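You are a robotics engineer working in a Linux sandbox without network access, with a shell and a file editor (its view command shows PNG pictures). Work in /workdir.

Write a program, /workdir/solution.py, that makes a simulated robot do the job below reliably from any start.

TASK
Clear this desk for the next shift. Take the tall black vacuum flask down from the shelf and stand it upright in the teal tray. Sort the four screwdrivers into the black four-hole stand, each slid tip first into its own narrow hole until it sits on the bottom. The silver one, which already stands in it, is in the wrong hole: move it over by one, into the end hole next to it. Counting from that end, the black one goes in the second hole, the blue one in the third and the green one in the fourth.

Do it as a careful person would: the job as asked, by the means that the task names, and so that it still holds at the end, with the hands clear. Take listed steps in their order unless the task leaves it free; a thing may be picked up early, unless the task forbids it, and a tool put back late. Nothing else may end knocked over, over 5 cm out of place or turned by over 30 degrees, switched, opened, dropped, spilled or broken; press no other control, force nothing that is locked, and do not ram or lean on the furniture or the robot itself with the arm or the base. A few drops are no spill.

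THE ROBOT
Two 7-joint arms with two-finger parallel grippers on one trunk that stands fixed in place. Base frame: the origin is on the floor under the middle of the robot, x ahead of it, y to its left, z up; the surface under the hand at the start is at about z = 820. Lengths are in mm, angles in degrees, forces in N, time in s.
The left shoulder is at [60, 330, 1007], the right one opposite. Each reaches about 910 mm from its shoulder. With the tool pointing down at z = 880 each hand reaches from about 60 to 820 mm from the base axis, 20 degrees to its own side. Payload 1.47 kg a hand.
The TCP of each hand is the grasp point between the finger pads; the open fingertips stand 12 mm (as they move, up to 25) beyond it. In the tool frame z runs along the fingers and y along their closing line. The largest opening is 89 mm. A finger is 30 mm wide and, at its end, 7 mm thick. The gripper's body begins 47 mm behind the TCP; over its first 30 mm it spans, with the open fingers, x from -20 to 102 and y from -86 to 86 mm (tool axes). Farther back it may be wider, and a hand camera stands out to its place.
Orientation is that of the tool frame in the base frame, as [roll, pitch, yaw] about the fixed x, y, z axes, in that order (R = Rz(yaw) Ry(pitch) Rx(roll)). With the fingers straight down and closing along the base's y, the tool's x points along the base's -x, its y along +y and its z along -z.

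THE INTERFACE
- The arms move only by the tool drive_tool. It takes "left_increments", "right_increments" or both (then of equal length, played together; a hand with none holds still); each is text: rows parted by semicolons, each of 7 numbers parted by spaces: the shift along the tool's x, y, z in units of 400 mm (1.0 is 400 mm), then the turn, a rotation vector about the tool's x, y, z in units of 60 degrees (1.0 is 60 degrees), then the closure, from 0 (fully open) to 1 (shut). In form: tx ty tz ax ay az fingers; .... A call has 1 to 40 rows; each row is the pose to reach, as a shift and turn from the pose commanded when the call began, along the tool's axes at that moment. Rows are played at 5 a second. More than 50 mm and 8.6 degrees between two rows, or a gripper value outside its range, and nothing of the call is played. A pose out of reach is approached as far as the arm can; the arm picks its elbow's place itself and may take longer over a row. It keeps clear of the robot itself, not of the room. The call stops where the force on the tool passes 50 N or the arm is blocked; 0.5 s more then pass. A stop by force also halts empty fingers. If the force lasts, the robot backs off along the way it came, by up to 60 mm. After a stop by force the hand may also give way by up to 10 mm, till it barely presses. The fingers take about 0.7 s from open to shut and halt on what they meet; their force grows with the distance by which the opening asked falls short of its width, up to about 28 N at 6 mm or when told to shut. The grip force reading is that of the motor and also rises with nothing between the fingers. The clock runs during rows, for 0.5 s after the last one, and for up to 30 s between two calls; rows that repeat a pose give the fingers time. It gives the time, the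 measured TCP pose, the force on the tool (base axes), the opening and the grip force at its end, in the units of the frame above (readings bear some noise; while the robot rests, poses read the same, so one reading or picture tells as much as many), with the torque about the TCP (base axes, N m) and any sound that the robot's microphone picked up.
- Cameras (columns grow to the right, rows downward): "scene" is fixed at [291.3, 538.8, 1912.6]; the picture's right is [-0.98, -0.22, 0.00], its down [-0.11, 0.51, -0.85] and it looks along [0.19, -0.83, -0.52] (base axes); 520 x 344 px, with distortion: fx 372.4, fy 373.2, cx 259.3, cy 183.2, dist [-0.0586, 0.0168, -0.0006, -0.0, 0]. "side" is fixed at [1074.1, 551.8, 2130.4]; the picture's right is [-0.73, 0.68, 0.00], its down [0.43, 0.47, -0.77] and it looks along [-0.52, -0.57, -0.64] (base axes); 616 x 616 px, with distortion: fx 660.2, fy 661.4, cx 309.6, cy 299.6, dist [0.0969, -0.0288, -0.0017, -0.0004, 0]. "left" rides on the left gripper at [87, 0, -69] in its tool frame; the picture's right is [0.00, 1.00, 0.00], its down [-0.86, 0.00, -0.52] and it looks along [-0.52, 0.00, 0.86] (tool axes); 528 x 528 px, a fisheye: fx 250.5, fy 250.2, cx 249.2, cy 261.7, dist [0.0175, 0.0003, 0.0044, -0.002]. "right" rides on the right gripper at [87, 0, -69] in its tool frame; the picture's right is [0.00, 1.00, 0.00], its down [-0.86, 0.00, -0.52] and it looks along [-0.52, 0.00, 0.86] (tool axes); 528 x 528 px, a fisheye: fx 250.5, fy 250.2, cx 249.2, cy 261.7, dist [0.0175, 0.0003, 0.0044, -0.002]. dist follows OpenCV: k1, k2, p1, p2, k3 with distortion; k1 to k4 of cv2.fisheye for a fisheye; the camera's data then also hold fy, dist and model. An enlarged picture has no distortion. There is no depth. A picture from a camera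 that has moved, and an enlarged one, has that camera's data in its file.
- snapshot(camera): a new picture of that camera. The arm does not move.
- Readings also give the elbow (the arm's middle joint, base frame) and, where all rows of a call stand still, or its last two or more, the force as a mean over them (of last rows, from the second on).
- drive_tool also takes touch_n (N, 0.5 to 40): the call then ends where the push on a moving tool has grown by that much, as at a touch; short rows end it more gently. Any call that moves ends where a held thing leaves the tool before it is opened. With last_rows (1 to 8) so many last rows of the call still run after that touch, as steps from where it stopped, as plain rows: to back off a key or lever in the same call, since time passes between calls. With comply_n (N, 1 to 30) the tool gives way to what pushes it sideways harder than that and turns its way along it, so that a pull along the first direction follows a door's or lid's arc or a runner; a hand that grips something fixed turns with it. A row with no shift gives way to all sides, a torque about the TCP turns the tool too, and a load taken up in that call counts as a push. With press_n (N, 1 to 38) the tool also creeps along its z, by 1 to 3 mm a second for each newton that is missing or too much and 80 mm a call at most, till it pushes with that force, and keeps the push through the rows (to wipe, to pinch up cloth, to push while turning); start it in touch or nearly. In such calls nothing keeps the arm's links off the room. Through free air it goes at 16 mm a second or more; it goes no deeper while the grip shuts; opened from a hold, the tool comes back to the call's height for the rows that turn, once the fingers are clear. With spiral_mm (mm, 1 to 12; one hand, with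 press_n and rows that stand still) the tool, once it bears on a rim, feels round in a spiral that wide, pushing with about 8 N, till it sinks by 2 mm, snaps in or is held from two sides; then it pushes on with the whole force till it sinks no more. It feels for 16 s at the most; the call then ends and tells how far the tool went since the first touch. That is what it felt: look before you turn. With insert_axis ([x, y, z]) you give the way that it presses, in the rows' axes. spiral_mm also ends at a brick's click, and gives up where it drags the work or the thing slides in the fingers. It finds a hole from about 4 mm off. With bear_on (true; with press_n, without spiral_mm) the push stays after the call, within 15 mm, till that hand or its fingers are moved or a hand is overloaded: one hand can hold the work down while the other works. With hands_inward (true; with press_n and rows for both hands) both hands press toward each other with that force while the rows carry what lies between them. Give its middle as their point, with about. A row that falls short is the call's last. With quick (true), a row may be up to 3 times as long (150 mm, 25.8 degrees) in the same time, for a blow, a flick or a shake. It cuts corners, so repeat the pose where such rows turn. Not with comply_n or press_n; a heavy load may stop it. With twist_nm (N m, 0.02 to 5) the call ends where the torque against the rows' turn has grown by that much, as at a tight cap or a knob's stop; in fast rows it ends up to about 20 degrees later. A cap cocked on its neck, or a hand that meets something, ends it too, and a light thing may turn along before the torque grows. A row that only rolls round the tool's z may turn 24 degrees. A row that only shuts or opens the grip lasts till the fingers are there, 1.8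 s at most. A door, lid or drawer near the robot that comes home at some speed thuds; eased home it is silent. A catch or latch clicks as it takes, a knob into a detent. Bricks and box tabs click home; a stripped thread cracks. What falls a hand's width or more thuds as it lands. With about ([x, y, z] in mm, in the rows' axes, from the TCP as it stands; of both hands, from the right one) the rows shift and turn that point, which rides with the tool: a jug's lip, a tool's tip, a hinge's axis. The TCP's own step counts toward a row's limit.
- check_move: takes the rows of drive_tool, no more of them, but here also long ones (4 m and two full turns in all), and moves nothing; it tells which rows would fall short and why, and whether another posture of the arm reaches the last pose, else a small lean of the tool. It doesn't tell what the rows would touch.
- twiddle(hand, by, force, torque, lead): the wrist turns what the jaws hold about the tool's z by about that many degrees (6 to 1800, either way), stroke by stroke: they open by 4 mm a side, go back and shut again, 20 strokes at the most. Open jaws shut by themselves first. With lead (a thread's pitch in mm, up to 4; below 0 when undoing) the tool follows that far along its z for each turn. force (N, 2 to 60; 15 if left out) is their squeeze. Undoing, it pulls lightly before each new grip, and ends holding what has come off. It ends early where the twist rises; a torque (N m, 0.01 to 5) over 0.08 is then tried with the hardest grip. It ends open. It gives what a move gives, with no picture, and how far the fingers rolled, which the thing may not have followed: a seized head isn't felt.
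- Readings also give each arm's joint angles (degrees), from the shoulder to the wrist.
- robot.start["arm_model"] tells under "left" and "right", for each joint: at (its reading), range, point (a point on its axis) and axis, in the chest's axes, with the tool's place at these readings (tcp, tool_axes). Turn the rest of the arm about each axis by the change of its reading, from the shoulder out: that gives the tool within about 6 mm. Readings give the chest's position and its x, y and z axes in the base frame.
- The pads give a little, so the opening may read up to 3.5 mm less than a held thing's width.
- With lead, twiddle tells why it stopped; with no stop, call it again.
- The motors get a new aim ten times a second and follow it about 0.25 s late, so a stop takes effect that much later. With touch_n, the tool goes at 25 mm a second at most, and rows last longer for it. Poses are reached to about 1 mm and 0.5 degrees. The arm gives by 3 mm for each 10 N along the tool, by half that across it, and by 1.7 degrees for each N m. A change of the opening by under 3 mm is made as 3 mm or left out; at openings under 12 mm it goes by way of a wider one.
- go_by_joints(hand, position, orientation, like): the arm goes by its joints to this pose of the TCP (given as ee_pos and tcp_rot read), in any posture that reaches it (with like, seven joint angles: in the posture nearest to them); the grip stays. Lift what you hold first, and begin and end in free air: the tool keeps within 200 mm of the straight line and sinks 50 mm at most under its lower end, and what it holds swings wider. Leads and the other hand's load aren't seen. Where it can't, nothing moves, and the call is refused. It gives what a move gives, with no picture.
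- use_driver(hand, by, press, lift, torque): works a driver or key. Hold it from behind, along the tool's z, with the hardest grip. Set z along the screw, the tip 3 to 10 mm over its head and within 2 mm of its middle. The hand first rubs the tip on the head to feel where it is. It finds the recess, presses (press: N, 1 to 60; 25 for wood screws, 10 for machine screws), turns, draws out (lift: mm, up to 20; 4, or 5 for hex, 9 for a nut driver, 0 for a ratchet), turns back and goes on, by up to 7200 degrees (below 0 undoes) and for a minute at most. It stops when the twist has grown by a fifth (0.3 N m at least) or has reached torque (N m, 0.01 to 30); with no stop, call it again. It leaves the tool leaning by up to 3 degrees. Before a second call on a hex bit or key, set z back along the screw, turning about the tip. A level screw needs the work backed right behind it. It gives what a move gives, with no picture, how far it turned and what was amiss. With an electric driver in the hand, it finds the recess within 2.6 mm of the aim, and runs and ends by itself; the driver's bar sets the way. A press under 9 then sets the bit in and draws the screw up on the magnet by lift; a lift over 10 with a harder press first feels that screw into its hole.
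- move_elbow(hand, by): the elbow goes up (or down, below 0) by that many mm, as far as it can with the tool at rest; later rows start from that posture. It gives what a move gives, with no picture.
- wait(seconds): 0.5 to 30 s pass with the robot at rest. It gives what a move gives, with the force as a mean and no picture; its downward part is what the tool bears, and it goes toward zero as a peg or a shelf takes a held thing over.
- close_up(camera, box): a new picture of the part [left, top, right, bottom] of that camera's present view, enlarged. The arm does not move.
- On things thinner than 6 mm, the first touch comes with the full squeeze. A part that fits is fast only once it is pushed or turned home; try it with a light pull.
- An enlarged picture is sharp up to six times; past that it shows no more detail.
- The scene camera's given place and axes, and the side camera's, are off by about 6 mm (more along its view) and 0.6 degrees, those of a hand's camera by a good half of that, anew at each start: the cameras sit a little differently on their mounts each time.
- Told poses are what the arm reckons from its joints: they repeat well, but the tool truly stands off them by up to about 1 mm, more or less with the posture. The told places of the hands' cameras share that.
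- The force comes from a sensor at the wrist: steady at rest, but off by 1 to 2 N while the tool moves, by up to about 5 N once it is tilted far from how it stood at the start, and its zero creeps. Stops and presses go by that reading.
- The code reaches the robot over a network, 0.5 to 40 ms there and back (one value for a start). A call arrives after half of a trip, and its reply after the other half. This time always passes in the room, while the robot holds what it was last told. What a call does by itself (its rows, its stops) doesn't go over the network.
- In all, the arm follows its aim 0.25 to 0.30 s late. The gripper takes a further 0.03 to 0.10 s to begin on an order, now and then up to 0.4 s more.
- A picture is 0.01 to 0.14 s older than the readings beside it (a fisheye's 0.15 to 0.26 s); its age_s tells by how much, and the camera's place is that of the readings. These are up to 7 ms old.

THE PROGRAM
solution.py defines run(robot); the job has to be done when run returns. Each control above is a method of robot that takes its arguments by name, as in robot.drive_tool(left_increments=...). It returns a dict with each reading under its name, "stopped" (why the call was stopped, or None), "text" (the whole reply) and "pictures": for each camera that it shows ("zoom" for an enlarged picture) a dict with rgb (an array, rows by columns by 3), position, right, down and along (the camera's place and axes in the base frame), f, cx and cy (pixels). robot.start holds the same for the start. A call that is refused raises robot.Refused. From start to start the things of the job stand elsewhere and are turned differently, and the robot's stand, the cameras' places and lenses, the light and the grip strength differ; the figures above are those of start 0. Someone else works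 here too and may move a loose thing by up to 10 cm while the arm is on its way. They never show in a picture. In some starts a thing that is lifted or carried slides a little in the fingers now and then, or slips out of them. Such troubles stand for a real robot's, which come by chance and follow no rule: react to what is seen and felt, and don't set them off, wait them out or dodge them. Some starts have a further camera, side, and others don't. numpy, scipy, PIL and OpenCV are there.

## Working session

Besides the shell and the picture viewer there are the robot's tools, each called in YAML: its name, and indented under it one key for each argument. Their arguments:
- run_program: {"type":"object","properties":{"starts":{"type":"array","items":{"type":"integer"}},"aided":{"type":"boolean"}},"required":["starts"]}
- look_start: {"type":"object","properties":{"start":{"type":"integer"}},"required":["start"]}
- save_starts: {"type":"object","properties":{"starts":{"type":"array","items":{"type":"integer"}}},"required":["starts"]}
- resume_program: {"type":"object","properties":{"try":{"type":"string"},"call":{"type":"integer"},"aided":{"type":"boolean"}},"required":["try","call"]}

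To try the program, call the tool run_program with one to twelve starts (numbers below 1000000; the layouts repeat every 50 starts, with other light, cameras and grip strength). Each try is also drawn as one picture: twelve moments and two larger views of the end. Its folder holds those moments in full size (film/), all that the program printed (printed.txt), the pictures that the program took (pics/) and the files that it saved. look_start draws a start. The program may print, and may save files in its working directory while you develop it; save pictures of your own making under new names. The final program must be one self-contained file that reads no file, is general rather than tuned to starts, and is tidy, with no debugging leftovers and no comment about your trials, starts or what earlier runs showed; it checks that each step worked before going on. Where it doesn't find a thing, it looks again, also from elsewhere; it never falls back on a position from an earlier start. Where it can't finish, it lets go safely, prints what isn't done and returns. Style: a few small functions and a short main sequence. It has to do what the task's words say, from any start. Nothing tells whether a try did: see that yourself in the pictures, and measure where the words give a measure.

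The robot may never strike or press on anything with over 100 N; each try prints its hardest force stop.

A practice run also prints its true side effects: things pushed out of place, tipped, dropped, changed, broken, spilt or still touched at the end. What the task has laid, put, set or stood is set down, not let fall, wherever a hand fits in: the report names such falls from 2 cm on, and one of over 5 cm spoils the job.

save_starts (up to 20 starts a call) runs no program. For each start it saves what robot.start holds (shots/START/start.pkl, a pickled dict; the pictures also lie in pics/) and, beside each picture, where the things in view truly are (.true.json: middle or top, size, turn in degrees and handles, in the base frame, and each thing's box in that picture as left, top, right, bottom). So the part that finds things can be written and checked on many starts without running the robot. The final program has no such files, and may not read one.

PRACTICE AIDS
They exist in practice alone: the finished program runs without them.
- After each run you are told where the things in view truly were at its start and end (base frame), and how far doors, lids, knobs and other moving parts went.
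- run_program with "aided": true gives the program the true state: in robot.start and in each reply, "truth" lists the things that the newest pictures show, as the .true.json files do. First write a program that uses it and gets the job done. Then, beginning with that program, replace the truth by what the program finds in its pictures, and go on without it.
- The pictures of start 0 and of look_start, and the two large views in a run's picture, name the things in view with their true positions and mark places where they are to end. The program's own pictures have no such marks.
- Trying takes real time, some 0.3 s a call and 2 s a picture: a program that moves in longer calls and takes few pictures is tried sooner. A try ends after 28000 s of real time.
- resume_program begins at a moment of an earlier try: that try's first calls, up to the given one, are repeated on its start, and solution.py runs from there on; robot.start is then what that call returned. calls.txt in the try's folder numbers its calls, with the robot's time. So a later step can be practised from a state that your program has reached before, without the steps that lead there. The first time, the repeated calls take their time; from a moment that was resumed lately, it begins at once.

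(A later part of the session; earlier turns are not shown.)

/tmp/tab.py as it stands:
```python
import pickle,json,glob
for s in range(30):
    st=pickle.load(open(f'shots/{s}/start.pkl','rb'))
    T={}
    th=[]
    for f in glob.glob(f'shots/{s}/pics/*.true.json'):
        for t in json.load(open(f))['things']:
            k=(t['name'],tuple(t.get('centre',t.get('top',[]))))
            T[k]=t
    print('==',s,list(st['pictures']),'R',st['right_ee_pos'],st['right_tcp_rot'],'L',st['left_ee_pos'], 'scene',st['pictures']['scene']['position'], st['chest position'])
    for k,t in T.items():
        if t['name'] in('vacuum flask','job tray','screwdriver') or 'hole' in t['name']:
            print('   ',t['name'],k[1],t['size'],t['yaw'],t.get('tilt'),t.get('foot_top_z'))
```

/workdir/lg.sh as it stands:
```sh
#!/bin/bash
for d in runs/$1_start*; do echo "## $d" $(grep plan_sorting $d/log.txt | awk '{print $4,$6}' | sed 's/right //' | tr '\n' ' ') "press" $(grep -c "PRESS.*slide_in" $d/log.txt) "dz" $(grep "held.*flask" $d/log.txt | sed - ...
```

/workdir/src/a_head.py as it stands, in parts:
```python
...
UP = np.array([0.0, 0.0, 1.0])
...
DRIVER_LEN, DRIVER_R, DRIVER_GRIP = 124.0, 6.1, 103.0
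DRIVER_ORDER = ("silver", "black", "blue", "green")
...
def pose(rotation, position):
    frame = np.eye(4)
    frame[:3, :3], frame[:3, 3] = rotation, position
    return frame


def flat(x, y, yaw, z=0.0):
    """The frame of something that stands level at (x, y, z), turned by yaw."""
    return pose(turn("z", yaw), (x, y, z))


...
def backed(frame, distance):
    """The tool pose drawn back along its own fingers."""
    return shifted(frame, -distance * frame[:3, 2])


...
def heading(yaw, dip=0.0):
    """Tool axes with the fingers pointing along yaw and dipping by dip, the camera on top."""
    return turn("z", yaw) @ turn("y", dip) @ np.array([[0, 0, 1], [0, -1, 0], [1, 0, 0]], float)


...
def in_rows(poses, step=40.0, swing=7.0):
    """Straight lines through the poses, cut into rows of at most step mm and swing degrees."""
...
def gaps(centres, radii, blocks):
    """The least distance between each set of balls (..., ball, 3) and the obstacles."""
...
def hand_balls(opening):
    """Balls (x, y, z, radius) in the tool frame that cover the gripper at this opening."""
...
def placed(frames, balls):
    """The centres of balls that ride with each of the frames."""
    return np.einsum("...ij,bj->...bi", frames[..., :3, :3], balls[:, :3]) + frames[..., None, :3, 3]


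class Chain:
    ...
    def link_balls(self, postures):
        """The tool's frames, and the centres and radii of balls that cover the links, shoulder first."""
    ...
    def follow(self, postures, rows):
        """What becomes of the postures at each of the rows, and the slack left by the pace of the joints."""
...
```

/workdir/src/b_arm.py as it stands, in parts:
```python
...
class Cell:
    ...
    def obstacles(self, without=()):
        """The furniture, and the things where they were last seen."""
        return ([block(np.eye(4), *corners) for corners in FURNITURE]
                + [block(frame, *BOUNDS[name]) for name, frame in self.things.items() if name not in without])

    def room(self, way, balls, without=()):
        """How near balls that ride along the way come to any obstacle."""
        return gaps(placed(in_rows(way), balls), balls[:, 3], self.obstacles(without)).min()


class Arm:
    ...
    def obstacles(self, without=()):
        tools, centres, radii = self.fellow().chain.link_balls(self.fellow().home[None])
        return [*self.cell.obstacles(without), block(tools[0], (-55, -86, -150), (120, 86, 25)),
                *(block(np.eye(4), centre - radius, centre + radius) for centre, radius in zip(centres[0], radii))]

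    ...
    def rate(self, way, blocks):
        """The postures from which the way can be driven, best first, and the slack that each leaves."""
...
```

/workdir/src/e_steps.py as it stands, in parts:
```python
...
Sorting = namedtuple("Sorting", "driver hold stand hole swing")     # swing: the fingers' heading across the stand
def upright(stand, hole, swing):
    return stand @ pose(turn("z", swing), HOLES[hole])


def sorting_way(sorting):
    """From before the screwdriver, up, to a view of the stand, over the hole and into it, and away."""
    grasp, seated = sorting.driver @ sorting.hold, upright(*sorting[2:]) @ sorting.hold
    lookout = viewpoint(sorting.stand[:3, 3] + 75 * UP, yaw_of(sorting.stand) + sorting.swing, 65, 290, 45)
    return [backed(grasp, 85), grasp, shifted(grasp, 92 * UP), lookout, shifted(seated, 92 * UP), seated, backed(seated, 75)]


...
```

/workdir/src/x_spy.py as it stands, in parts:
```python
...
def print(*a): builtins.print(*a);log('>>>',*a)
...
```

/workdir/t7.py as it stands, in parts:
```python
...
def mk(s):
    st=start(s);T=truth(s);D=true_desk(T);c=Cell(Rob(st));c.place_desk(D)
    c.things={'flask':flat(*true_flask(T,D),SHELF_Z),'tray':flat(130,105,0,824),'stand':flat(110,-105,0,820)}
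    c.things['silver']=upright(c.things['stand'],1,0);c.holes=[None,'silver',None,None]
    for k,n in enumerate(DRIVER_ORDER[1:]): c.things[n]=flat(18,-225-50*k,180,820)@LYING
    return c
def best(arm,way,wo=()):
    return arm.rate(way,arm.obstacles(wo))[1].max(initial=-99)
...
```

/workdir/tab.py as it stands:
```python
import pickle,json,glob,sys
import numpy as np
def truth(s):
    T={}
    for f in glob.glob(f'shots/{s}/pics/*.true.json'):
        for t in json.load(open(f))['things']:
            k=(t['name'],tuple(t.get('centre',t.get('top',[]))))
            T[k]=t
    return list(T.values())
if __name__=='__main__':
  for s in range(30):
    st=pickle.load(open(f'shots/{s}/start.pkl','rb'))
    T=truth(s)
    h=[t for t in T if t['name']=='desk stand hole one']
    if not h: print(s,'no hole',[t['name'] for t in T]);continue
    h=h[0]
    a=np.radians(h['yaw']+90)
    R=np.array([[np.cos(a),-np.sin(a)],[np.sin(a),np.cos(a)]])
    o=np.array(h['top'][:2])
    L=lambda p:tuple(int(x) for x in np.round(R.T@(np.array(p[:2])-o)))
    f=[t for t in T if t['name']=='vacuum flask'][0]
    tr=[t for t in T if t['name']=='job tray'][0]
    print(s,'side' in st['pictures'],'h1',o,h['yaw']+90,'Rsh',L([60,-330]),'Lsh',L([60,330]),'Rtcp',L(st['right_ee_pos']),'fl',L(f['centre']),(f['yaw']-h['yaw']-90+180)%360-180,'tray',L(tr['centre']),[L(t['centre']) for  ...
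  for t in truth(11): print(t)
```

run_program:
  starts: [25,26,27,29,56,65,71,74]
  aided: true

```text
start 25: the program ran to its end; ended at 321 s after 212 calls; force stops 0; side effects: none; picture: runs/023_start25/film.png
truly, at the start (base frame, mm): vacuum flask middle [486.0, -735.0, 1416.0], turned -151.0 degrees; job tray middle [771.0, -346.0, 836.0], turned -135.0 degrees; screwdriver middle [622.0, -471.0, 890.0], turned -135.0 degrees; desk stand hole one top [640.0, -449.0, 828.0], turned -135.0 degrees; screwdriver middle [473.0, -515.0, 826.0], turned -135.0 degrees; desk stand hole two top [619.0, -470.0, 828.0], turned -135.0 degrees; screwdriver middle [437.0, -550.0, 826.0], turned -135.0 degrees; desk stand hole three top [598.0, -491.0, 828.0], turned -135.0 degrees; screwdriver middle [402.0, -586.0, 826.0], turned -135.0 degrees; desk stand hole four top [576.0, -513.0, 828.0], turned -135.0 degrees; solder reel middle [226.0, -1117.0, 1353.0], turned -135.0 degrees; ceramic fuse middle [64.0, -771.0, 824.0], turned -115.0 degrees; solder reel middle [226.0, -1117.0, 1379.0], turned -95.0 degrees; lithium cell middle [230.0, -930.0, 852.0], turned -135.0 degrees; contact plate middle [106.0, -884.0, 832.0], turned -135.0 degrees
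truly, at the end (base frame, mm): vacuum flask middle [756.0, -358.0, 934.0], turned -115.0 degrees; job tray middle [771.0, -346.0, 836.0], turned -135.0 degrees; screwdriver middle [643.0, -449.0, 890.0], turned -137.0 degrees; desk stand hole one top [640.0, -449.0, 828.0], turned -135.0 degrees; screwdriver middle [616.0, -471.0, 890.0], turned 130.0 degrees; desk stand hole two top [618.0, -470.0, 828.0], turned -135.0 degrees; screwdriver middle [597.0, -494.0, 890.0], turned 132.0 degrees; desk stand hole three top [597.0, -491.0, 828.0], turned -135.0 degrees; screwdriver middle [576.0, -515.0, 890.0], turned 59.0 degrees; desk stand hole four top [576.0, -512.0, 828.0], turned -135.0 degrees; screwdriver stand middle [608.0, -480.0, 857.0], turned -135.0 degrees; hot air wand cord middle [742.0, -375.0, 1198.0]; shelf power supply power switch middle [659.0, -410.0, 1335.0], turned to 12.0 degrees (shut -12.0, open 12.0); shelf power supply output button middle [611.0, -459.0, 1378.0], slid to -0.0 (shut 0.0, open 3.0); shelf power supply voltage dial middle [645.0, -415.0, 1374.0], turned to 120.0 degrees (shut 0.0, open 240.0)
truly, parts that move: shelf power supply output button slides from 0 (shut) to 3 (open) mm: -0 at the start, -0 to -0 on the way, -0 at the end; shelf power supply power switch turns from -12 (shut) to 12 (open) degrees: 12 at the start, 12 to 12 on the way, 12 at the end; shelf power supply voltage dial turns from 0 (shut) to 240 (open) degrees: 120 at the start, 120 to 120 on the way, 120 at the end; wide rework station iron heat dial turns from 0 (shut) to 240 (open) degrees: 0 at the start, 0 to 0 on the way, 0 at the end; light bar wall switch turns from -12 (shut) to 12 (open) degrees: 12 at the start, 12 to 12 on the way, 12 at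 the end; stereo microscope focus knob turns from 0 (shut) to 240 (open) degrees: 0 at the start, 0 to 0 on the way, 0 at the end; stereo microscope ring light switch turns from -12 (shut) to 12 (open) degrees: -12 at the start, -12 to -12 on the way, -12 at the end; wide rework station iron switch turns from -12 (shut) to 12 (open) degrees: -12 at the start, -12 to -12 on the way, -12 at the end
Done: the flask stands in the tray and the screwdrivers are sorted.

start 26: the program ran to its end; ended at 316 s after 201 calls; force stops 0; side effects: none; picture: runs/023_start26/film.png
truly, at the start (base frame, mm): vacuum flask middle [563.0, -655.0, 1416.0], turned -107.0 degrees; job tray middle [771.0, -346.0, 836.0], turned -135.0 degrees; screwdriver middle [622.0, -471.0, 890.0], turned -135.0 degrees; desk stand hole one top [640.0, -449.0, 828.0], turned -135.0 degrees; screwdriver middle [473.0, -515.0, 826.0], turned -135.0 degrees; desk stand hole two top [619.0, -470.0, 828.0], turned -135.0 degrees; screwdriver middle [437.0, -550.0, 826.0], turned -135.0 degrees; desk stand hole three top [598.0, -491.0, 828.0], turned -135.0 degrees; screwdriver middle [402.0, -586.0, 826.0], turned -135.0 degrees; desk stand hole four top [576.0, -513.0, 828.0], turned -135.0 degrees; solder reel middle [226.0, -1117.0, 1353.0], turned -135.0 degrees; ceramic fuse middle [64.0, -771.0, 824.0], turned -115.0 degrees; solder reel middle [226.0, -1117.0, 1379.0], turned -95.0 degrees; lithium cell middle [230.0, -930.0, 852.0], turned -135.0 degrees; contact plate middle [106.0, -884.0, 832.0], turned -135.0 degrees
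truly, at the end (base frame, mm): vacuum flask middle [761.0, -362.0, 934.0], turned -114.0 degrees; job tray middle [771.0, -346.0, 836.0], turned -135.0 degrees; screwdriver middle [639.0, -446.0, 890.0], turned -139.0 degrees; desk stand hole one top [639.0, -449.0, 828.0], turned -136.0 degrees; screwdriver middle [618.0, -469.0, 890.0], turned 129.0 degrees; desk stand hole two top [618.0, -470.0, 828.0], turned -136.0 degrees; screwdriver middle [596.0, -494.0, 890.0], turned 129.0 degrees; desk stand hole three top [596.0, -491.0, 828.0], turned -136.0 degrees; screwdriver middle [574.0, -514.0, 890.0], turned 70.0 degrees; desk stand hole four top [574.0, -512.0, 828.0], turned -136.0 degrees; screwdriver stand middle [607.0, -480.0, 857.0], turned -136.0 degrees; hot air wand cord middle [743.0, -375.0, 1198.0]; shelf power supply power switch middle [659.0, -410.0, 1335.0], turned to 12.0 degrees (shut -12.0, open 12.0); shelf power supply output button middle [611.0, -459.0, 1378.0], slid to -0.0 (shut 0.0, open 3.0); shelf power supply voltage dial middle [645.0, -415.0, 1374.0], turned to 120.0 degrees (shut 0.0, open 240.0)
truly, parts that move: shelf power supply output button slides from 0 (shut) to 3 (open) mm: -0 at the start, -0 to -0 on the way, -0 at the end; shelf power supply power switch turns from -12 (shut) to 12 (open) degrees: 12 at the start, 12 to 12 on the way, 12 at the end; shelf power supply voltage dial turns from 0 (shut) to 240 (open) degrees: 120 at the start, 120 to 120 on the way, 120 at the end; wide rework station iron heat dial turns from 0 (shut) to 240 (open) degrees: 0 at the start, 0 to 0 on the way, 0 at the end; stereo microscope focus knob turns from 0 (shut) to 240 (open) degrees: 0 at the start, 0 to 0 on the way, 0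 at the end; stereo microscope ring light switch turns from -12 (shut) to 12 (open) degrees: -12 at the start, -12 to -12 on the way, -12 at the end; wide rework station iron switch turns from -12 (shut) to 12 (open) degrees: -12 at the start, -12 to -12 on the way, -12 at the end
Done: the flask stands in the tray and the screwdrivers are sorted.

start 27: the program ran to its end; ended at 323 s after 199 calls; force stops 0; side effects: none; picture: runs/023_start27/film.png
truly, at the start (base frame, mm): vacuum flask middle [532.0, -692.0, 1416.0], turned -146.0 degrees; job tray middle [771.0, -346.0, 836.0], turned -135.0 degrees; screwdriver middle [622.0, -471.0, 890.0], turned -135.0 degrees; desk stand hole one top [640.0, -449.0, 828.0], turned -135.0 degrees; screwdriver middle [473.0, -515.0, 826.0], turned -135.0 degrees; desk stand hole two top [619.0, -470.0, 828.0], turned -135.0 degrees; screwdriver middle [437.0, -550.0, 826.0], turned -135.0 degrees; desk stand hole three top [598.0, -491.0, 828.0], turned -135.0 degrees; screwdriver middle [402.0, -586.0, 826.0], turned -135.0 degrees; desk stand hole four top [576.0, -513.0, 828.0], turned -135.0 degrees; light bar wall switch middle [398.0, -879.0, 1067.0], turned to 12.0 degrees (shut -12.0, open 12.0); solder reel middle [226.0, -1117.0, 1353.0], turned -135.0 degrees; ceramic fuse middle [64.0, -771.0, 824.0], turned -115.0 degrees; solder reel middle [226.0, -1117.0, 1379.0], turned -95.0 degrees; lithium cell middle [230.0, -930.0, 852.0], turned -135.0 degrees; contact plate middle [106.0, -884.0, 832.0], turned -135.0 degrees
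truly, at the end (base frame, mm): vacuum flask middle [762.0, -361.0, 934.0], turned -118.0 degrees; job tray middle [771.0, -347.0, 836.0], turned -135.0 degrees; screwdriver middle [640.0, -446.0, 890.0], turned -141.0 degrees; desk stand hole one top [640.0, -448.0, 828.0], turned -136.0 degrees; screwdriver middle [619.0, -466.0, 890.0], turned 129.0 degrees; desk stand hole two top [618.0, -469.0, 828.0], turned -136.0 degrees; screwdriver middle [598.0, -489.0, 890.0], turned 33.0 degrees; desk stand hole three top [597.0, -490.0, 828.0], turned -136.0 degrees; screwdriver middle [574.0, -513.0, 890.0], turned 87.0 degrees; desk stand hole four top [575.0, -511.0, 828.0], turned -136.0 degrees; screwdriver stand middle [608.0, -480.0, 857.0], turned -136.0 degrees; hot air wand cord middle [743.0, -375.0, 1198.0]; shelf power supply power switch middle [659.0, -410.0, 1335.0], turned to 12.0 degrees (shut -12.0, open 12.0); shelf power supply output button middle [611.0, -459.0, 1378.0], slid to -0.0 (shut 0.0, open 3.0); shelf power supply voltage dial middle [645.0, -415.0, 1374.0], turned to 120.0 degrees (shut 0.0, open 240.0)
truly, parts that move: light bar wall switch turns from -12 (shut) to 12 (open) degrees: 12 at the start, 12 to 12 on the way, 12 at the end; shelf power supply output button slides from 0 (shut) to 3 (open) mm: -0 at the start, -0 to -0 on the way, -0 at the end; shelf power supply power switch turns from -12 (shut) to 12 (open) degrees: 12 at the start, 12 to 12 on the way, 12 at the end; shelf power supply voltage dial turns from 0 (shut) to 240 (open) degrees: 120 at the start, 120 to 120 on the way, 120 at the end; wide rework station iron heat dial turns from 0 (shut) to 240 (open) degrees: 0 at the start, 0 to 0 on the way, 0 at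 the end; stereo microscope focus knob turns from 0 (shut) to 240 (open) degrees: 0 at the start, 0 to 0 on the way, 0 at the end; stereo microscope ring light switch turns from -12 (shut) to 12 (open) degrees: -12 at the start, -12 to -12 on the way, -12 at the end; wide rework station iron switch turns from -12 (shut) to 12 (open) degrees: -12 at the start, -12 to -12 on the way, -12 at the end
Done: the flask stands in the tray and the screwdrivers are sorted.

start 29: the program ran to its end; ended at 381 s after 258 calls; force stops 0; side effects: none; picture: runs/023_start29/film.png
truly, at the start (base frame, mm): vacuum flask middle [522.0, -682.0, 1416.0], turned -137.0 degrees; job tray middle [771.0, -346.0, 836.0], turned -135.0 degrees; screwdriver middle [622.0, -471.0, 890.0], turned -135.0 degrees; desk stand hole one top [640.0, -449.0, 828.0], turned -135.0 degrees; screwdriver middle [473.0, -515.0, 826.0], turned -135.0 degrees; desk stand hole two top [619.0, -470.0, 828.0], turned -135.0 degrees; screwdriver middle [437.0, -550.0, 826.0], turned -135.0 degrees; desk stand hole three top [598.0, -491.0, 828.0], turned -135.0 degrees; screwdriver middle [402.0, -586.0, 826.0], turned -135.0 degrees; desk stand hole four top [576.0, -513.0, 828.0], turned -135.0 degrees; solder reel middle [226.0, -1117.0, 1353.0], turned -135.0 degrees; ceramic fuse middle [64.0, -771.0, 824.0], turned -115.0 degrees; solder reel middle [226.0, -1117.0, 1379.0], turned -95.0 degrees; lithium cell middle [230.0, -930.0, 852.0], turned -135.0 degrees; contact plate middle [106.0, -884.0, 832.0], turned -135.0 degrees
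truly, at the end (base frame, mm): vacuum flask middle [740.0, -346.0, 934.0], turned -112.0 degrees; job tray middle [771.0, -346.0, 836.0], turned -135.0 degrees; screwdriver middle [637.0, -450.0, 890.0], turned -136.0 degrees; desk stand hole one top [637.0, -453.0, 828.0], turned -136.0 degrees; screwdriver middle [613.0, -474.0, 890.0], turned 133.0 degrees; desk stand hole two top [616.0, -474.0, 828.0], turned -136.0 degrees; screwdriver middle [594.0, -493.0, 889.0], turned 44.0 degrees; desk stand hole three top [594.0, -495.0, 828.0], turned -136.0 degrees; screwdriver middle [570.0, -515.0, 890.0], turned -28.0 degrees; desk stand hole four top [573.0, -515.0, 828.0], turned -136.0 degrees; screwdriver stand middle [605.0, -484.0, 857.0], turned -136.0 degrees; hot air wand cord middle [742.0, -375.0, 1198.0]; shelf power supply power switch middle [659.0, -410.0, 1335.0], turned to 12.0 degrees (shut -12.0, open 12.0); shelf power supply voltage dial middle [645.0, -415.0, 1374.0], turned to 120.0 degrees (shut 0.0, open 240.0)
truly, parts that move: shelf power supply power switch turns from -12 (shut) to 12 (open) degrees: 12 at the start, 12 to 12 on the way, 12 at the end; shelf power supply voltage dial turns from 0 (shut) to 240 (open) degrees: 120 at the start, 120 to 120 on the way, 120 at the end; wide rework station iron heat dial turns from 0 (shut) to 240 (open) degrees: 0 at the start, 0 to 0 on the way, 0 at the end; shelf power supply output button slides from 0 (shut) to 3 (open) mm: -0 at the start, -0 to -0 on the way, -0 at the end; stereo microscope focus knob turns from 0 (shut) to 240 (open) degrees: 0 at the start, 0 to 0 on the way, 0 at the end; stereo microscope ring light switch turns from -12 (shut) to 12 (open) degrees: -12 at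 the start, -12 to -12 on the way, -12 at the end; wide rework station iron switch turns from -12 (shut) to 12 (open) degrees: -12 at the start, -12 to -12 on the way, -12 at the end; light bar wall switch turns from -12 (shut) to 12 (open) degrees: 12 at the start, 12 to 12 on the way, 12 at the end
Trouble: the blue one is nowhere to be seen.
Trouble: the blue one is nowhere to be seen.
Not done: blue.

start 56: the program ran to its end; ended at 353 s after 232 calls; force stops 0; side effects: none; picture: runs/023_start56/film.png
truly, at the start (base frame, mm): vacuum flask middle [565.0, -665.0, 1416.0], turned -92.0 degrees; job tray middle [771.0, -346.0, 836.0], turned -135.0 degrees; screwdriver middle [622.0, -471.0, 890.0], turned -135.0 degrees; desk stand hole one top [640.0, -449.0, 828.0], turned -135.0 degrees; screwdriver middle [473.0, -515.0, 826.0], turned -135.0 degrees; desk stand hole two top [619.0, -470.0, 828.0], turned -135.0 degrees; screwdriver middle [437.0, -550.0, 826.0], turned -135.0 degrees; desk stand hole three top [598.0, -491.0, 828.0], turned -135.0 degrees; screwdriver middle [402.0, -586.0, 826.0], turned -135.0 degrees; desk stand hole four top [576.0, -513.0, 828.0], turned -135.0 degrees; light bar wall switch middle [398.0, -879.0, 1067.0], turned to 12.0 degrees (shut -12.0, open 12.0); solder reel middle [226.0, -1117.0, 1353.0], turned -135.0 degrees; ceramic fuse middle [64.0, -771.0, 824.0], turned -115.0 degrees; solder reel middle [226.0, -1117.0, 1379.0], turned -95.0 degrees; lithium cell middle [230.0, -930.0, 852.0], turned -135.0 degrees; contact plate middle [106.0, -884.0, 832.0], turned -135.0 degrees
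truly, at the end (base frame, mm): vacuum flask middle [751.0, -347.0, 934.0], turned -113.0 degrees; job tray middle [771.0, -346.0, 836.0], turned -135.0 degrees; screwdriver middle [643.0, -449.0, 890.0], turned -139.0 degrees; desk stand hole one top [640.0, -448.0, 828.0], turned -135.0 degrees; screwdriver middle [620.0, -468.0, 890.0], turned 131.0 degrees; desk stand hole two top [619.0, -470.0, 828.0], turned -135.0 degrees; screwdriver middle [600.0, -490.0, 890.0], turned 130.0 degrees; desk stand hole three top [598.0, -491.0, 828.0], turned -135.0 degrees; screwdriver middle [577.0, -515.0, 890.0], turned 61.0 degrees; desk stand hole four top [577.0, -513.0, 828.0], turned -135.0 degrees; screwdriver stand middle [608.0, -480.0, 857.0], turned -135.0 degrees; hot air wand cord middle [743.0, -375.0, 1198.0]; shelf power supply power switch middle [659.0, -410.0, 1335.0], turned to 12.0 degrees (shut -12.0, open 12.0); shelf power supply output button middle [611.0, -459.0, 1378.0], slid to -0.0 (shut 0.0, open 3.0); shelf power supply voltage dial middle [645.0, -415.0, 1374.0], turned to 120.0 degrees (shut 0.0, open 240.0)
truly, parts that move: light bar wall switch turns from -12 (shut) to 12 (open) degrees: 12 at the start, 12 to 12 on the way, 12 at the end; shelf power supply output button slides from 0 (shut) to 3 (open) mm: -0 at the start, -0 to -0 on the way, -0 at the end; shelf power supply power switch turns from -12 (shut) to 12 (open) degrees: 12 at the start, 12 to 12 on the way, 12 at the end; shelf power supply voltage dial turns from 0 (shut) to 240 (open) degrees: 120 at the start, 120 to 120 on the way, 120 at the end; wide rework station iron heat dial turns from 0 (shut) to 240 (open) degrees: 0 at the start, 0 to 0 on the way, 0 at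 the end; stereo microscope focus knob turns from 0 (shut) to 240 (open) degrees: 0 at the start, 0 to 0 on the way, 0 at the end; stereo microscope ring light switch turns from -12 (shut) to 12 (open) degrees: -12 at the start, -12 to -12 on the way, -12 at the end; wide rework station iron switch turns from -12 (shut) to 12 (open) degrees: -12 at the start, -12 to -12 on the way, -12 at the end
Done: the flask stands in the tray and the screwdrivers are sorted.

start 65: the program ran to its end; ended at 314 s after 197 calls; force stops 0; side effects: none; picture: runs/023_start65/film.png
truly, at the start (base frame, mm): vacuum flask middle [528.0, -707.0, 1416.0], turned -127.0 degrees; job tray middle [771.0, -346.0, 836.0], turned -135.0 degrees; screwdriver middle [622.0, -471.0, 890.0], turned -135.0 degrees; desk stand hole one top [640.0, -449.0, 828.0], turned -135.0 degrees; screwdriver middle [473.0, -515.0, 826.0], turned -135.0 degrees; desk stand hole two top [619.0, -470.0, 828.0], turned -135.0 degrees; screwdriver middle [437.0, -550.0, 826.0], turned -135.0 degrees; desk stand hole three top [598.0, -491.0, 828.0], turned -135.0 degrees; screwdriver middle [402.0, -586.0, 826.0], turned -135.0 degrees; desk stand hole four top [576.0, -513.0, 828.0], turned -135.0 degrees; solder reel middle [226.0, -1117.0, 1353.0], turned -135.0 degrees; ceramic fuse middle [64.0, -771.0, 824.0], turned -115.0 degrees; solder reel middle [226.0, -1117.0, 1379.0], turned -95.0 degrees; lithium cell middle [230.0, -930.0, 852.0], turned -135.0 degrees; contact plate middle [106.0, -884.0, 832.0], turned -135.0 degrees
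truly, at the end (base frame, mm): vacuum flask middle [741.0, -341.0, 934.0], turned -116.0 degrees; job tray middle [771.0, -346.0, 836.0], turned -135.0 degrees; screwdriver middle [638.0, -454.0, 890.0], turned -138.0 degrees; desk stand hole one top [638.0, -451.0, 828.0], turned -135.0 degrees; screwdriver middle [617.0, -475.0, 890.0], turned 122.0 degrees; desk stand hole two top [617.0, -473.0, 828.0], turned -135.0 degrees; screwdriver middle [596.0, -497.0, 890.0], turned 158.0 degrees; desk stand hole three top [596.0, -494.0, 828.0], turned -135.0 degrees; screwdriver middle [574.0, -518.0, 890.0], turned 40.0 degrees; desk stand hole four top [574.0, -515.0, 828.0], turned -135.0 degrees; screwdriver stand middle [606.0, -483.0, 857.0], turned -135.0 degrees; hot air wand cord middle [743.0, -375.0, 1198.0]; shelf power supply power switch middle [659.0, -410.0, 1335.0], turned to 12.0 degrees (shut -12.0, open 12.0); shelf power supply voltage dial middle [645.0, -415.0, 1374.0], turned to 120.0 degrees (shut 0.0, open 240.0)
truly, parts that move: shelf power supply power switch turns from -12 (shut) to 12 (open) degrees: 12 at the start, 12 to 12 on the way, 12 at the end; shelf power supply voltage dial turns from 0 (shut) to 240 (open) degrees: 120 at the start, 120 to 120 on the way, 120 at the end; wide rework station iron heat dial turns from 0 (shut) to 240 (open) degrees: 0 at the start, 0 to 0 on the way, 0 at the end; shelf power supply output button slides from 0 (shut) to 3 (open) mm: -0 at the start, -0 to -0 on the way, -0 at the end; stereo microscope focus knob turns from 0 (shut) to 240 (open) degrees: 0 at the start, 0 to 0 on the way, 0 at the end; stereo microscope ring light switch turns from -12 (shut) to 12 (open) degrees: -12 at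 the start, -12 to -12 on the way, -12 at the end; wide rework station iron switch turns from -12 (shut) to 12 (open) degrees: -12 at the start, -12 to -12 on the way, -12 at the end
Done: the flask stands in the tray and the screwdrivers are sorted.

start 71: the program ran to its end; ended at 375 s after 243 calls; force stops 0; side effects: none; picture: runs/023_start71/film.png
truly, at the start (base frame, mm): vacuum flask middle [573.0, -650.0, 1416.0], turned 5.0 degrees; job tray middle [771.0, -346.0, 836.0], turned -135.0 degrees; screwdriver middle [622.0, -471.0, 890.0], turned -135.0 degrees; desk stand hole one top [640.0, -449.0, 828.0], turned -135.0 degrees; screwdriver middle [473.0, -515.0, 826.0], turned -135.0 degrees; desk stand hole two top [619.0, -470.0, 828.0], turned -135.0 degrees; screwdriver middle [437.0, -550.0, 826.0], turned -135.0 degrees; desk stand hole three top [598.0, -491.0, 828.0], turned -135.0 degrees; screwdriver middle [402.0, -586.0, 826.0], turned -135.0 degrees; desk stand hole four top [576.0, -513.0, 828.0], turned -135.0 degrees; solder reel middle [226.0, -1117.0, 1353.0], turned -135.0 degrees; ceramic fuse middle [64.0, -771.0, 824.0], turned -115.0 degrees; solder reel middle [226.0, -1117.0, 1379.0], turned -95.0 degrees; lithium cell middle [230.0, -930.0, 852.0], turned -135.0 degrees; contact plate middle [106.0, -884.0, 832.0], turned -135.0 degrees
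truly, at the end (base frame, mm): vacuum flask middle [780.0, -313.0, 934.0], turned 64.0 degrees; job tray middle [771.0, -347.0, 836.0], turned -135.0 degrees; screwdriver middle [639.0, -450.0, 890.0], turned -141.0 degrees; desk stand hole one top [638.0, -448.0, 828.0], turned -136.0 degrees; screwdriver middle [614.0, -468.0, 890.0], turned 123.0 degrees; desk stand hole two top [617.0, -468.0, 828.0], turned -136.0 degrees; screwdriver middle [593.0, -491.0, 890.0], turned 134.0 degrees; desk stand hole three top [595.0, -489.0, 828.0], turned -136.0 degrees; screwdriver middle [574.0, -507.0, 890.0], turned 69.0 degrees; desk stand hole four top [573.0, -510.0, 828.0], turned -136.0 degrees; screwdriver stand middle [606.0, -479.0, 857.0], turned -136.0 degrees; hot air wand cord middle [742.0, -375.0, 1198.0]; shelf power supply power switch middle [659.0, -410.0, 1335.0], turned to 12.0 degrees (shut -12.0, open 12.0); shelf power supply voltage dial middle [645.0, -415.0, 1374.0], turned to 120.0 degrees (shut 0.0, open 240.0)
truly, parts that move: shelf power supply power switch turns from -12 (shut) to 12 (open) degrees: 12 at the start, 12 to 12 on the way, 12 at the end; shelf power supply voltage dial turns from 0 (shut) to 240 (open) degrees: 120 at the start, 120 to 120 on the way, 120 at the end; wide rework station iron heat dial turns from 0 (shut) to 240 (open) degrees: 0 at the start, 0 to 0 on the way, 0 at the end; shelf power supply output button slides from 0 (shut) to 3 (open) mm: -0 at the start, -0 to -0 on the way, -0 at the end; light bar wall switch turns from -12 (shut) to 12 (open) degrees: 12 at the start, 12 to 12 on the way, 12 at the end; stereo microscope focus knob turns from 0 (shut) to 240 (open) degrees: 0 at the start, 0 to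 0 on the way, 0 at the end; stereo microscope ring light switch turns from -12 (shut) to 12 (open) degrees: -12 at the start, -12 to -12 on the way, -12 at the end; wide rework station iron switch turns from -12 (shut) to 12 (open) degrees: -12 at the start, -12 to -12 on the way, -12 at the end
Done: the flask stands in the tray and the screwdrivers are sorted.

start 74: the program ran to its end; ended at 335 s after 213 calls; force stops 0; side effects: none; picture: runs/023_start74/film.png
truly, at the start (base frame, mm): vacuum flask middle [416.0, -660.0, 1416.0], turned -124.0 degrees; job tray middle [665.0, -311.0, 836.0], turned -135.0 degrees; screwdriver middle [516.0, -435.0, 890.0], turned -135.0 degrees; desk stand hole one top [534.0, -414.0, 828.0], turned -135.0 degrees; screwdriver middle [366.0, -480.0, 826.0], turned -135.0 degrees; desk stand hole two top [513.0, -435.0, 828.0], turned -135.0 degrees; screwdriver middle [331.0, -515.0, 826.0], turned -135.0 degrees; desk stand hole three top [491.0, -456.0, 828.0], turned -135.0 degrees; screwdriver middle [296.0, -550.0, 826.0], turned -135.0 degrees; desk stand hole four top [470.0, -477.0, 828.0], turned -135.0 degrees; light bar wall switch middle [292.0, -844.0, 1067.0], turned to 12.0 degrees (shut -12.0, open 12.0); solder reel middle [120.0, -1082.0, 1353.0], turned -135.0 degrees; solder reel middle [120.0, -1082.0, 1379.0], turned -95.0 degrees; lithium cell middle [124.0, -894.0, 852.0], turned -135.0 degrees; solder reel middle [74.0, -1128.0, 1353.0], turned -125.0 degrees
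truly, at the end (base frame, mm): vacuum flask middle [634.0, -308.0, 934.0], turned -115.0 degrees; job tray middle [665.0, -311.0, 836.0], turned -135.0 degrees; screwdriver middle [537.0, -414.0, 890.0], turned -140.0 degrees; desk stand hole one top [534.0, -414.0, 828.0], turned -135.0 degrees; screwdriver middle [513.0, -432.0, 890.0], turned 130.0 degrees; desk stand hole two top [513.0, -435.0, 828.0], turned -135.0 degrees; screwdriver middle [491.0, -454.0, 890.0], turned 100.0 degrees; desk stand hole three top [492.0, -456.0, 828.0], turned -135.0 degrees; screwdriver middle [470.0, -474.0, 890.0], turned 48.0 degrees; desk stand hole four top [470.0, -477.0, 828.0], turned -135.0 degrees; screwdriver stand middle [502.0, -446.0, 857.0], turned -135.0 degrees; hot air wand cord middle [636.0, -340.0, 1198.0]; shelf power supply power switch middle [553.0, -374.0, 1335.0], turned to 12.0 degrees (shut -12.0, open 12.0); shelf power supply output button middle [505.0, -423.0, 1378.0], slid to -0.0 (shut 0.0, open 3.0); shelf power supply voltage dial middle [539.0, -379.0, 1374.0], turned to 120.0 degrees (shut 0.0, open 240.0)
truly, parts that move: light bar wall switch turns from -12 (shut) to 12 (open) degrees: 12 at the start, 12 to 12 on the way, 12 at the end; shelf power supply output button slides from 0 (shut) to 3 (open) mm: -0 at the start, -0 to -0 on the way, -0 at the end; shelf power supply power switch turns from -12 (shut) to 12 (open) degrees: 12 at the start, 12 to 12 on the way, 12 at the end; shelf power supply voltage dial turns from 0 (shut) to 240 (open) degrees: 120 at the start, 120 to 120 on the way, 120 at the end; wide rework station iron heat dial turns from 0 (shut) to 240 (open) degrees: 0 at the start, 0 to 0 on the way, 0 at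 the end; stereo microscope focus knob turns from 0 (shut) to 240 (open) degrees: 0 at the start, 0 to 0 on the way, 0 at the end; stereo microscope ring light switch turns from -12 (shut) to 12 (open) degrees: -12 at the start, -12 to -12 on the way, -12 at the end; wide rework station iron switch turns from -12 (shut) to 12 (open) degrees: -12 at the start, -12 to -12 on the way, -12 at the end
Done: the flask stands in the tray and the screwdrivers are sorted.
```

```bash
cd /workdir && ./lg.sh 023; grep -c OFF runs/023*/log.txt; grep -v held runs/023_start29/log.txt | tail -62 | cut -c1-210; cat pv.py
```

```text
## runs/023_start25 85 85 85 75 press 1 dz 132.7/1. 133.3/2. 132.0/1. 131.1/0.
## runs/023_start26 85 85 85 85 press 2 dz 131.0/1. 130.9/1. 129.6/0.
## runs/023_start27 85 85 20 75 press 4 dz 131.8/1. 136.7/4. 135.7/3.
 CHANGE 46 move_flask/release/grip flask [132.3 112.6 830. -73. 3. ] [127.3 110.5 828. -73. 0. ] tcp [146.4 23.8 965.6]
## runs/023_start29 85 85 0 0 [ -26. [ -23. [ -20. press 2 dz 131.9/1. 139.2/8. 137.9/7.
 CHANGE 52 move_flask/release/grip flask [109.4 107.3 833. -76. 7. ] [ 98.9 104.7 828. -67. 0. ] tcp [117.4 23.2 971.4]
 CHANGE 188 sort_driver/slide_in stand [110. -61.4 828. -90. 0. ] [110.7 -66.4 828. -91. 0. ] tcp [ 86.6 -154. 931.3]
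>>> Trouble: the blue one is nowhere to be seen.
>>> Trouble: the blue one is nowhere to be seen.
>>> Not done: blue.
## runs/023_start56 85 85 85 75 press 4 dz 133.3/1. 138.5/6. 137.2/5.
 CHANGE 79 move_flask/release/grip flask [115.7 115.6 832. -74. 5. ] [107.7 111.9 828. -68. 0. ] tcp [123.9 25.6 969.2]
## runs/023_start65 85 85 85 85 press 4 dz 131.7/1. 138.6/6. 136.8/5.
 CHANGE 46 move_flask/release/grip flask [106.2 112.3 832. -77. 5. ] [ 97.6 109.5 828. -71. 0. ] tcp [118.1 25.3 968.1]
## runs/023_start71 85 85 75 85 press 3 dz 131.6/1. 131.6/1. 131.2/0.
## runs/023_start74 85 85 85 85 press 3 dz 131.7/1. 138.3/4. 137.2/3.
 CHANGE 50 move_flask/release/grip flask [103.6 111.1 831. -72. 3. ] [ 97.9 107.3 828. -70. 0. ] tcp [119. 24.2 968.5]
runs/023_start25/log.txt:4
runs/023_start26/log.txt:3
runs/023_start27/log.txt:1
runs/023_start29/log.txt:3
runs/023_start56/log.txt:4
runs/023_start65/log.txt:5
runs/023_start71/log.txt:2
runs/023_start74/log.txt:0
155 t=248 == survey flask[99, 105, 828, -67, 0] tray[130, 105, 836, -90, 0] stand[110, -61, 828, -90, 0] sd[112, -59, 890, -95, 3][111, -89, 890, 176, 0][112, -123, 890, 90, 0][39, -325, 826, -90, 90]
   163 find_tray [139.4 110.3 824.    1.4] s=0.58
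   163 find_flask [ 99.1 103.9 828.  -67.2] s=0.53
   163 find_stand [ 111.2 -107.6  820.     0.5] s=0.81
   163 find_standing 0 [110.8 -62.5 828.8   0.5] s=0.93
   163 find_standing 1 [111.1 -92.6 827.9   0.5] s=1.00
   163 find_standing 2 [ 111.4 -122.6  830.3    0.5] s=1.00
   163 find_standing 3 [ 111.9 -152.6  821.8    0.5] s=0.10
   163 find_lying green [ 100.6 -331.2  826.1  179.1] s=0.80
163 t=256 == sort_driver green 
   163 find_lying green [  99.8 -331.4  826.1  179. ] s=0.80
   163 plan_sorting green right swing 0
   180 find_lying green [  97.9 -324.3  826.1  179.9] s=1.11
   185 find_stand [ 110.1 -108.   820.     0.5] s=0.80
  STOP 187 sort_driver/slide_in/drive [  91.7 -153.1  954.9] stopped in row 16 (right hand): the force on the tool changed by as much as was asked; the
  CHANGE 188 sort_driver/slide_in stand [110.  -61.4 828.  -90.    0. ] [110.7 -66.4 828.  -91.    0. ] tcp [  86.6 -154.   931.3]
  PRESS 188 sort_driver/slide_in [  86.6 -154.   931.3] time_s: 304.9 left_ee_pos: [327.2, 330.2, 1229.7] left_tcp_rot: [-180.0, 0.0, -179.9] left_contact_force: [0.1, 0.0, 0.2] left_mean force: [0.07, 0.08, 0.
   188 slide_in True
190 t=309 == survey flask[99, 105, 828, -67, 0] tray[130, 105, 836, -90, 0] stand[111, -65, 828, -91, 0] sd[109, -63, 890, -91, 3][109, -97, 890, 178, 5][109, -124, 889, 89, 11][107, -156, 890, 17, 4]
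   198 find_tray [140.2 109.2 824.    1. ] s=0.55
   198 find_flask [ 98.9 103.5 828.  -67.4] s=0.53
   198 find_stand [ 111.5 -111.2  820.    -0.9] s=0.73
   198 find_standing 0 [112.1 -66.2 828.6  -0.8] s=0.92
   198 find_standing 1 [111.8 -96.1 825.3  -0.9] s=1.00
   198 find_standing 2 [ 111.4 -126.2  869.4   -0.9] s=0.24
   198 find_standing 3 [ 110.8 -156.1  826.3   -0.9] s=0.99
   198 find_lying blue [ 79.4 -65.4 826.1 163.9] s=0.00
198 t=316 == sort_driver blue 
   198 find_lying blue [ 82.4 -55.4 826.1 168.9] s=0.00
   206 find_lying blue [ 245.9 -522.8  826.1   91.7] s=0.00
   212 find_lying blue [ 233.8 -252.7  826.1   84.3] s=0.00
  OFF 215 sort_driver/plan_sorting/search/look_at/travel/hop_to [ -27.  -26.   -9.  143. -143.  -16.  133.] [ -33.  -26.   -6.  144. -133.  -18.  122.] slack [60. 69.]
  OFF 216 sort_driver/plan_sorting/search/look_at/travel/hop_to [ -12.  -23.  -13.  141. -143.  -12.  133.] [ -15.  -24.  -13.  143. -134.  -12.  123.] slack [59. 73.]
  OFF 217 sort_driver/plan_sorting/search/look_at/travel/hop_to [   3.  -20.  -18.  140. -144.   -7.  133.] [   4.  -21.  -22.  142. -133.   -6.  120.] slack [59. 74.]
   219 find_lying blue [ 243.9 -422.4  826.1   89.3] s=0.00
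>>> Trouble: the blue one is nowhere to be seen.
219 t=338 == survey flask[99, 105, 828, -67, 0] tray[130, 105, 836, -90, 0] stand[111, -65, 828, -91, 0] sd[109, -63, 890, -91, 3][109, -97, 890, 178, 5][109, -124, 889, 89, 11][107, -156, 890, 17, 4]
   227 find_tray [139.7 109.6 824.    1.1] s=0.58
   227 find_flask [ 99.3 103.8 828.  -67.2] s=0.52
   227 find_stand [ 111.4 -110.6  820.    -0.9] s=0.77
   227 find_standing 0 [112.1 -65.6 827.3  -0.9] s=0.89
   227 find_standing 1 [111.7 -95.5 826.2  -0.9] s=1.00
   227 find_standing 2 [ 111.2 -125.6  845.3   -0.9] s=0.10
   227 find_standing 3 [ 110.7 -155.6  827.7   -1. ] s=0.99
   227 find_lying blue [ 248.  -424.5  826.1   93.3] s=0.00
227 t=346 == sort_driver blue 
   227 find_lying blue [ 247.9 -425.2  826.1   93.1] s=0.00
   235 find_lying blue [ 246.3 -518.4  826.1   91.9] s=0.00
   245 find_lying blue [ 244.4 -460.7  826.1   92.4] s=0.00
   250 find_lying blue [ 245.7 -397.   826.1   90.7] s=0.00
>>> Trouble: the blue one is nowhere to be seen.
250 t=373 == survey flask[99, 105, 828, -67, 0] tray[130, 105, 836, -90, 0] stand[111, -65, 828, -91, 0] sd[109, -63, 890, -91, 3][109, -97, 890, 178, 5][109, -124, 889, 89, 11][107, -156, 890, 17, 4]
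   258 find_tray [140.6 107.2 824.   -0.3] s=0.51
   258 find_flask [ 99.3 103.8 828.  -66.9] s=0.52
   258 find_stand [ 111.6 -110.6  820.    -0.7] s=0.76
   258 find_standing 0 [112.2 -65.7 827.8  -0.6] s=0.91
   258 find_standing 1 [111.9 -95.6 826.3  -0.7] s=1.00
   258 find_standing 2 [ 111.5 -125.6  844.7   -0.7] s=0.11
   258 find_standing 3 [ 111.1 -155.6  826.6   -0.7] s=0.99
   258 find_lying blue [ 73.  -87.5 826.1 151.9] s=0.00
>>> Not done: blue.
END 258 calls t 381.3 cpu 55 flask[99, 105, 828, -67, 0] tray[130, 105, 836, -90, 0] stand[111, -65, 828, -91, 0] sd[109, -63, 890, -91, 3][109, -97, 890, 178, 5][109, -124, 889, 89, 11][107, -156, 890, 17, 4] 
# pv.py RUN cols idx... : montage of a logged run's pictures
import sys,pickle,cv2,glob,numpy as np
P=pickle.load(open(glob.glob(f'/workdir/runs/{sys.argv[1]}*/pics.pkl')[0],'rb'))
if len(sys.argv)<3: print([(i,p[0]) for i,p in enumerate(P)]);sys.exit()
cols=int(sys.argv[2]);ims=[]
for i in map(int,sys.argv[3:]):
    im=(255*(P[i][4]['rgb'][...,::-1]/255.)**.8).astype(np.uint8)[:430,10:500].copy();cv2.putText(im,f'{i}:'+P[i][0][-38:],(5,15),0,.5,(0,255,255),1);ims.append(im)
while len(ims)%cols: ims.append(ims[0]*0)
cv2.imwrite('/workdir/v/m.png',np.vstack([np.hstack(ims[i:i+cols]) for i in range(0,len(ims),cols)]))
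```

```bash
cd /workdir && sed -n 50,80p dev.py; cat > t16.py <<'E'
from t7 import *
import sys
def parts(arm,way,wo=()):
    P,S=arm.rate(way,arm.obstacles(wo))
    if not len(P): return 'none'
    i=S.argmax();rows=in_rows(way);ch=arm.chain;q,ease=ch.follow(P[i][None],rows);hand=hand_balls(38);blocks=arm.obstacles(wo)
    tools,c,rad=ch.link_balls(q);c=np.concatenate([c,placed(tools,hand)],1);rad=np.concatenate([rad,hand[:,3]])
    g=np.array([gaps(c[:,3:12],rad[3:12],[b]).min() for b in blocks]);tr=gaps(c[:,3:],rad[3:],ch.trunk).min()-15
    ap=(np.linalg.norm(c[:,:4,None]-c[:,None,8:],axis=-1)-rad[:4,None]-rad[8:]).min();lim=np.minimum(q-ch.low,ch.high-q).min(0)
    return f'{S[i]:4.0f} n={len(P)} room {g.min():.0f}#{g.argmin()} trunk {tr:.0f} apart {ap:.0f} lim {2*lim.min()-4:.0f}#{lim.argmin()} stretch {2*(q[:,3].min()-25):.0f} ease {ease[0]:.0f}'
for s in map(int,sys.argv[1:]):
    c=mk(s);c.things['flask']=flat(99,105,-67,828);a=c.right;st=c.things['stand']
    for k in (2,3):
        name=DRIVER_ORDER[k]
        for j in range(k): c.things[DRIVER_ORDER[j]]=upright(st,j,0)
        for sw in (85,75,65,50,100,0):
            so=Sorting(c.things[name],backed(pose(heading(0), DRIVER_GRIP * UP), 19.4),st,k,sw);w=sorting_way(so)
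            print(s,name,sw,f'hand {c.room(w,hand_balls(20),[name]):.0f}',parts(a,w),'|',round(best(a,w)),round(best(a,w)))
E
python t16.py 29 24
```

```text
def logged(g,run):
    """list of (tag,view,tool,truth dict name->list of [x,y,z,yaw,tilt] in the view's desk frame) of a run logged by x_spy"""
    from scipy.spatial.transform import Rotation
    P=pickle.load(open(glob.glob(f'/workdir/runs/{run}*/pics.pkl')[0],'rb'));out=[]
    for tag,hand,to,r,pic,err in P:
        T=to@g['pose'](Rotation.from_euler('xyz',r[hand+'_tcp_rot'],degrees=True).as_matrix(),r[hand+'_ee_pos'])
        v=g['View'](pic,to);v.frame[:3,3]+=T[:3,:3]@err;g['hide_gripper'](v,T,r[hand+'_grip_width']);D={}
        yaw0=-np.degrees(np.arctan2(to[1,0],to[0,0]))
        for t in r.get('truth') or []:
            if 'yaw' in t: D.setdefault(t['name'],[]).append(np.r_[g['apply'](to,t.get('centre',t.get('top'))),(t['yaw']-yaw0+180)%360-180,t.get('tilt',0)])
        out.append((tag,v,T,D))
    return out
29 blue 85 hand 1   23 n=53 room 36#3 trunk 193 apart 197 lim 23#6 stretch 174 ease 75 | 36 19
29 blue 75 hand 1   23 n=58 room 56#25 trunk 190 apart 198 lim 23#6 stretch 191 ease 69 | 32 22
29 blue 65 hand 1   18 n=59 room 54#25 trunk 138 apart 159 lim 18#6 stretch 202 ease 68 | 21 20
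29 blue 50 hand 1   18 n=63 room 56#24 trunk 108 apart 102 lim 18#6 stretch 212 ease 43 | 17 18
29 blue 100 hand 1    2 n=55 room 2#3 trunk 155 apart 198 lim 15#6 stretch 137 ease 83 | 4 11
29 blue 0 hand 1   29 n=44 room 109#0 trunk 111 apart 119 lim 29#6 stretch 213 ease 53 | 26 25
29 green 85 hand 1   30 n=54 room 30#2 trunk 189 apart 179 lim 54#6 stretch 178 ease 75 | 36 35
29 green 75 hand 1   21 n=54 room 59#25 trunk 189 apart 183 lim 21#0 stretch 192 ease 74 | 32 24
29 green 65 hand 1   12 n=49 room 57#25 trunk 189 apart 165 lim 16#6 stretch 203 ease 63 | 10 13
29 green 50 hand 1    5 n=61 room 56#25 trunk 98 apart 98 lim 5#6 stretch 213 ease 49 | 6 1
29 green 100 hand 1   11 n=59 room 11#3 trunk 189 apart 180 lim 39#6 stretch 142 ease 50 | 1 -2
29 green 0 hand 1   19 n=52 room 54#2 trunk 170 apart 102 lim 19#6 stretch 213 ease 61 | 23 19
24 blue 85 hand 1   35 n=63 room 36#3 trunk 125 apart 87 lim 35#3 stretch 214 ease 71 | 35 12
24 blue 75 hand 1   35 n=62 room 38#2 trunk 125 apart 87 lim 36#3 stretch 229 ease 71 | 35 29
24 blue 65 hand 1   19 n=61 room 54#25 trunk 70 apart 75 lim 19#6 stretch 237 ease 69 | 21 16
24 blue 50 hand 1    5 n=63 room 5#25 trunk 41 apart 8 lim 10#5 stretch 200 ease 6 | 2 7
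24 blue 100 hand 1    4 n=68 room 4#3 trunk 125 apart 87 lim 8#0 stretch 183 ease 77 | 11 -2
24 blue 0 hand 1  -54 n=56 room -54#2 trunk 125 apart 33 lim 15#1 stretch 240 ease 70 | -36 -51
24 green 85 hand 1   33 n=66 room 36#3 trunk 121 apart 78 lim 35#3 stretch 214 ease 78 | 26 35
24 green 75 hand 1   29 n=59 room 59#25 trunk 121 apart 78 lim 33#6 stretch 227 ease 69 | 32 15
24 green 65 hand 1    9 n=62 room 57#25 trunk 75 apart 78 lim 9#6 stretch 236 ease 70 | 19 1
24 green 50 hand 1   -8 n=72 room 56#25 trunk -8 apart 5 lim 1#6 stretch 246 ease 53 | -1 -21
24 green 100 hand 1   11 n=66 room 11#3 trunk 121 apart 78 lim 38#3 stretch 185 ease 81 | 1 10
24 green 0 hand 1 -100 n=67 room 62#0 trunk 32 apart -68 lim -4#0 stretch 250 ease -100 | -63 -99
```

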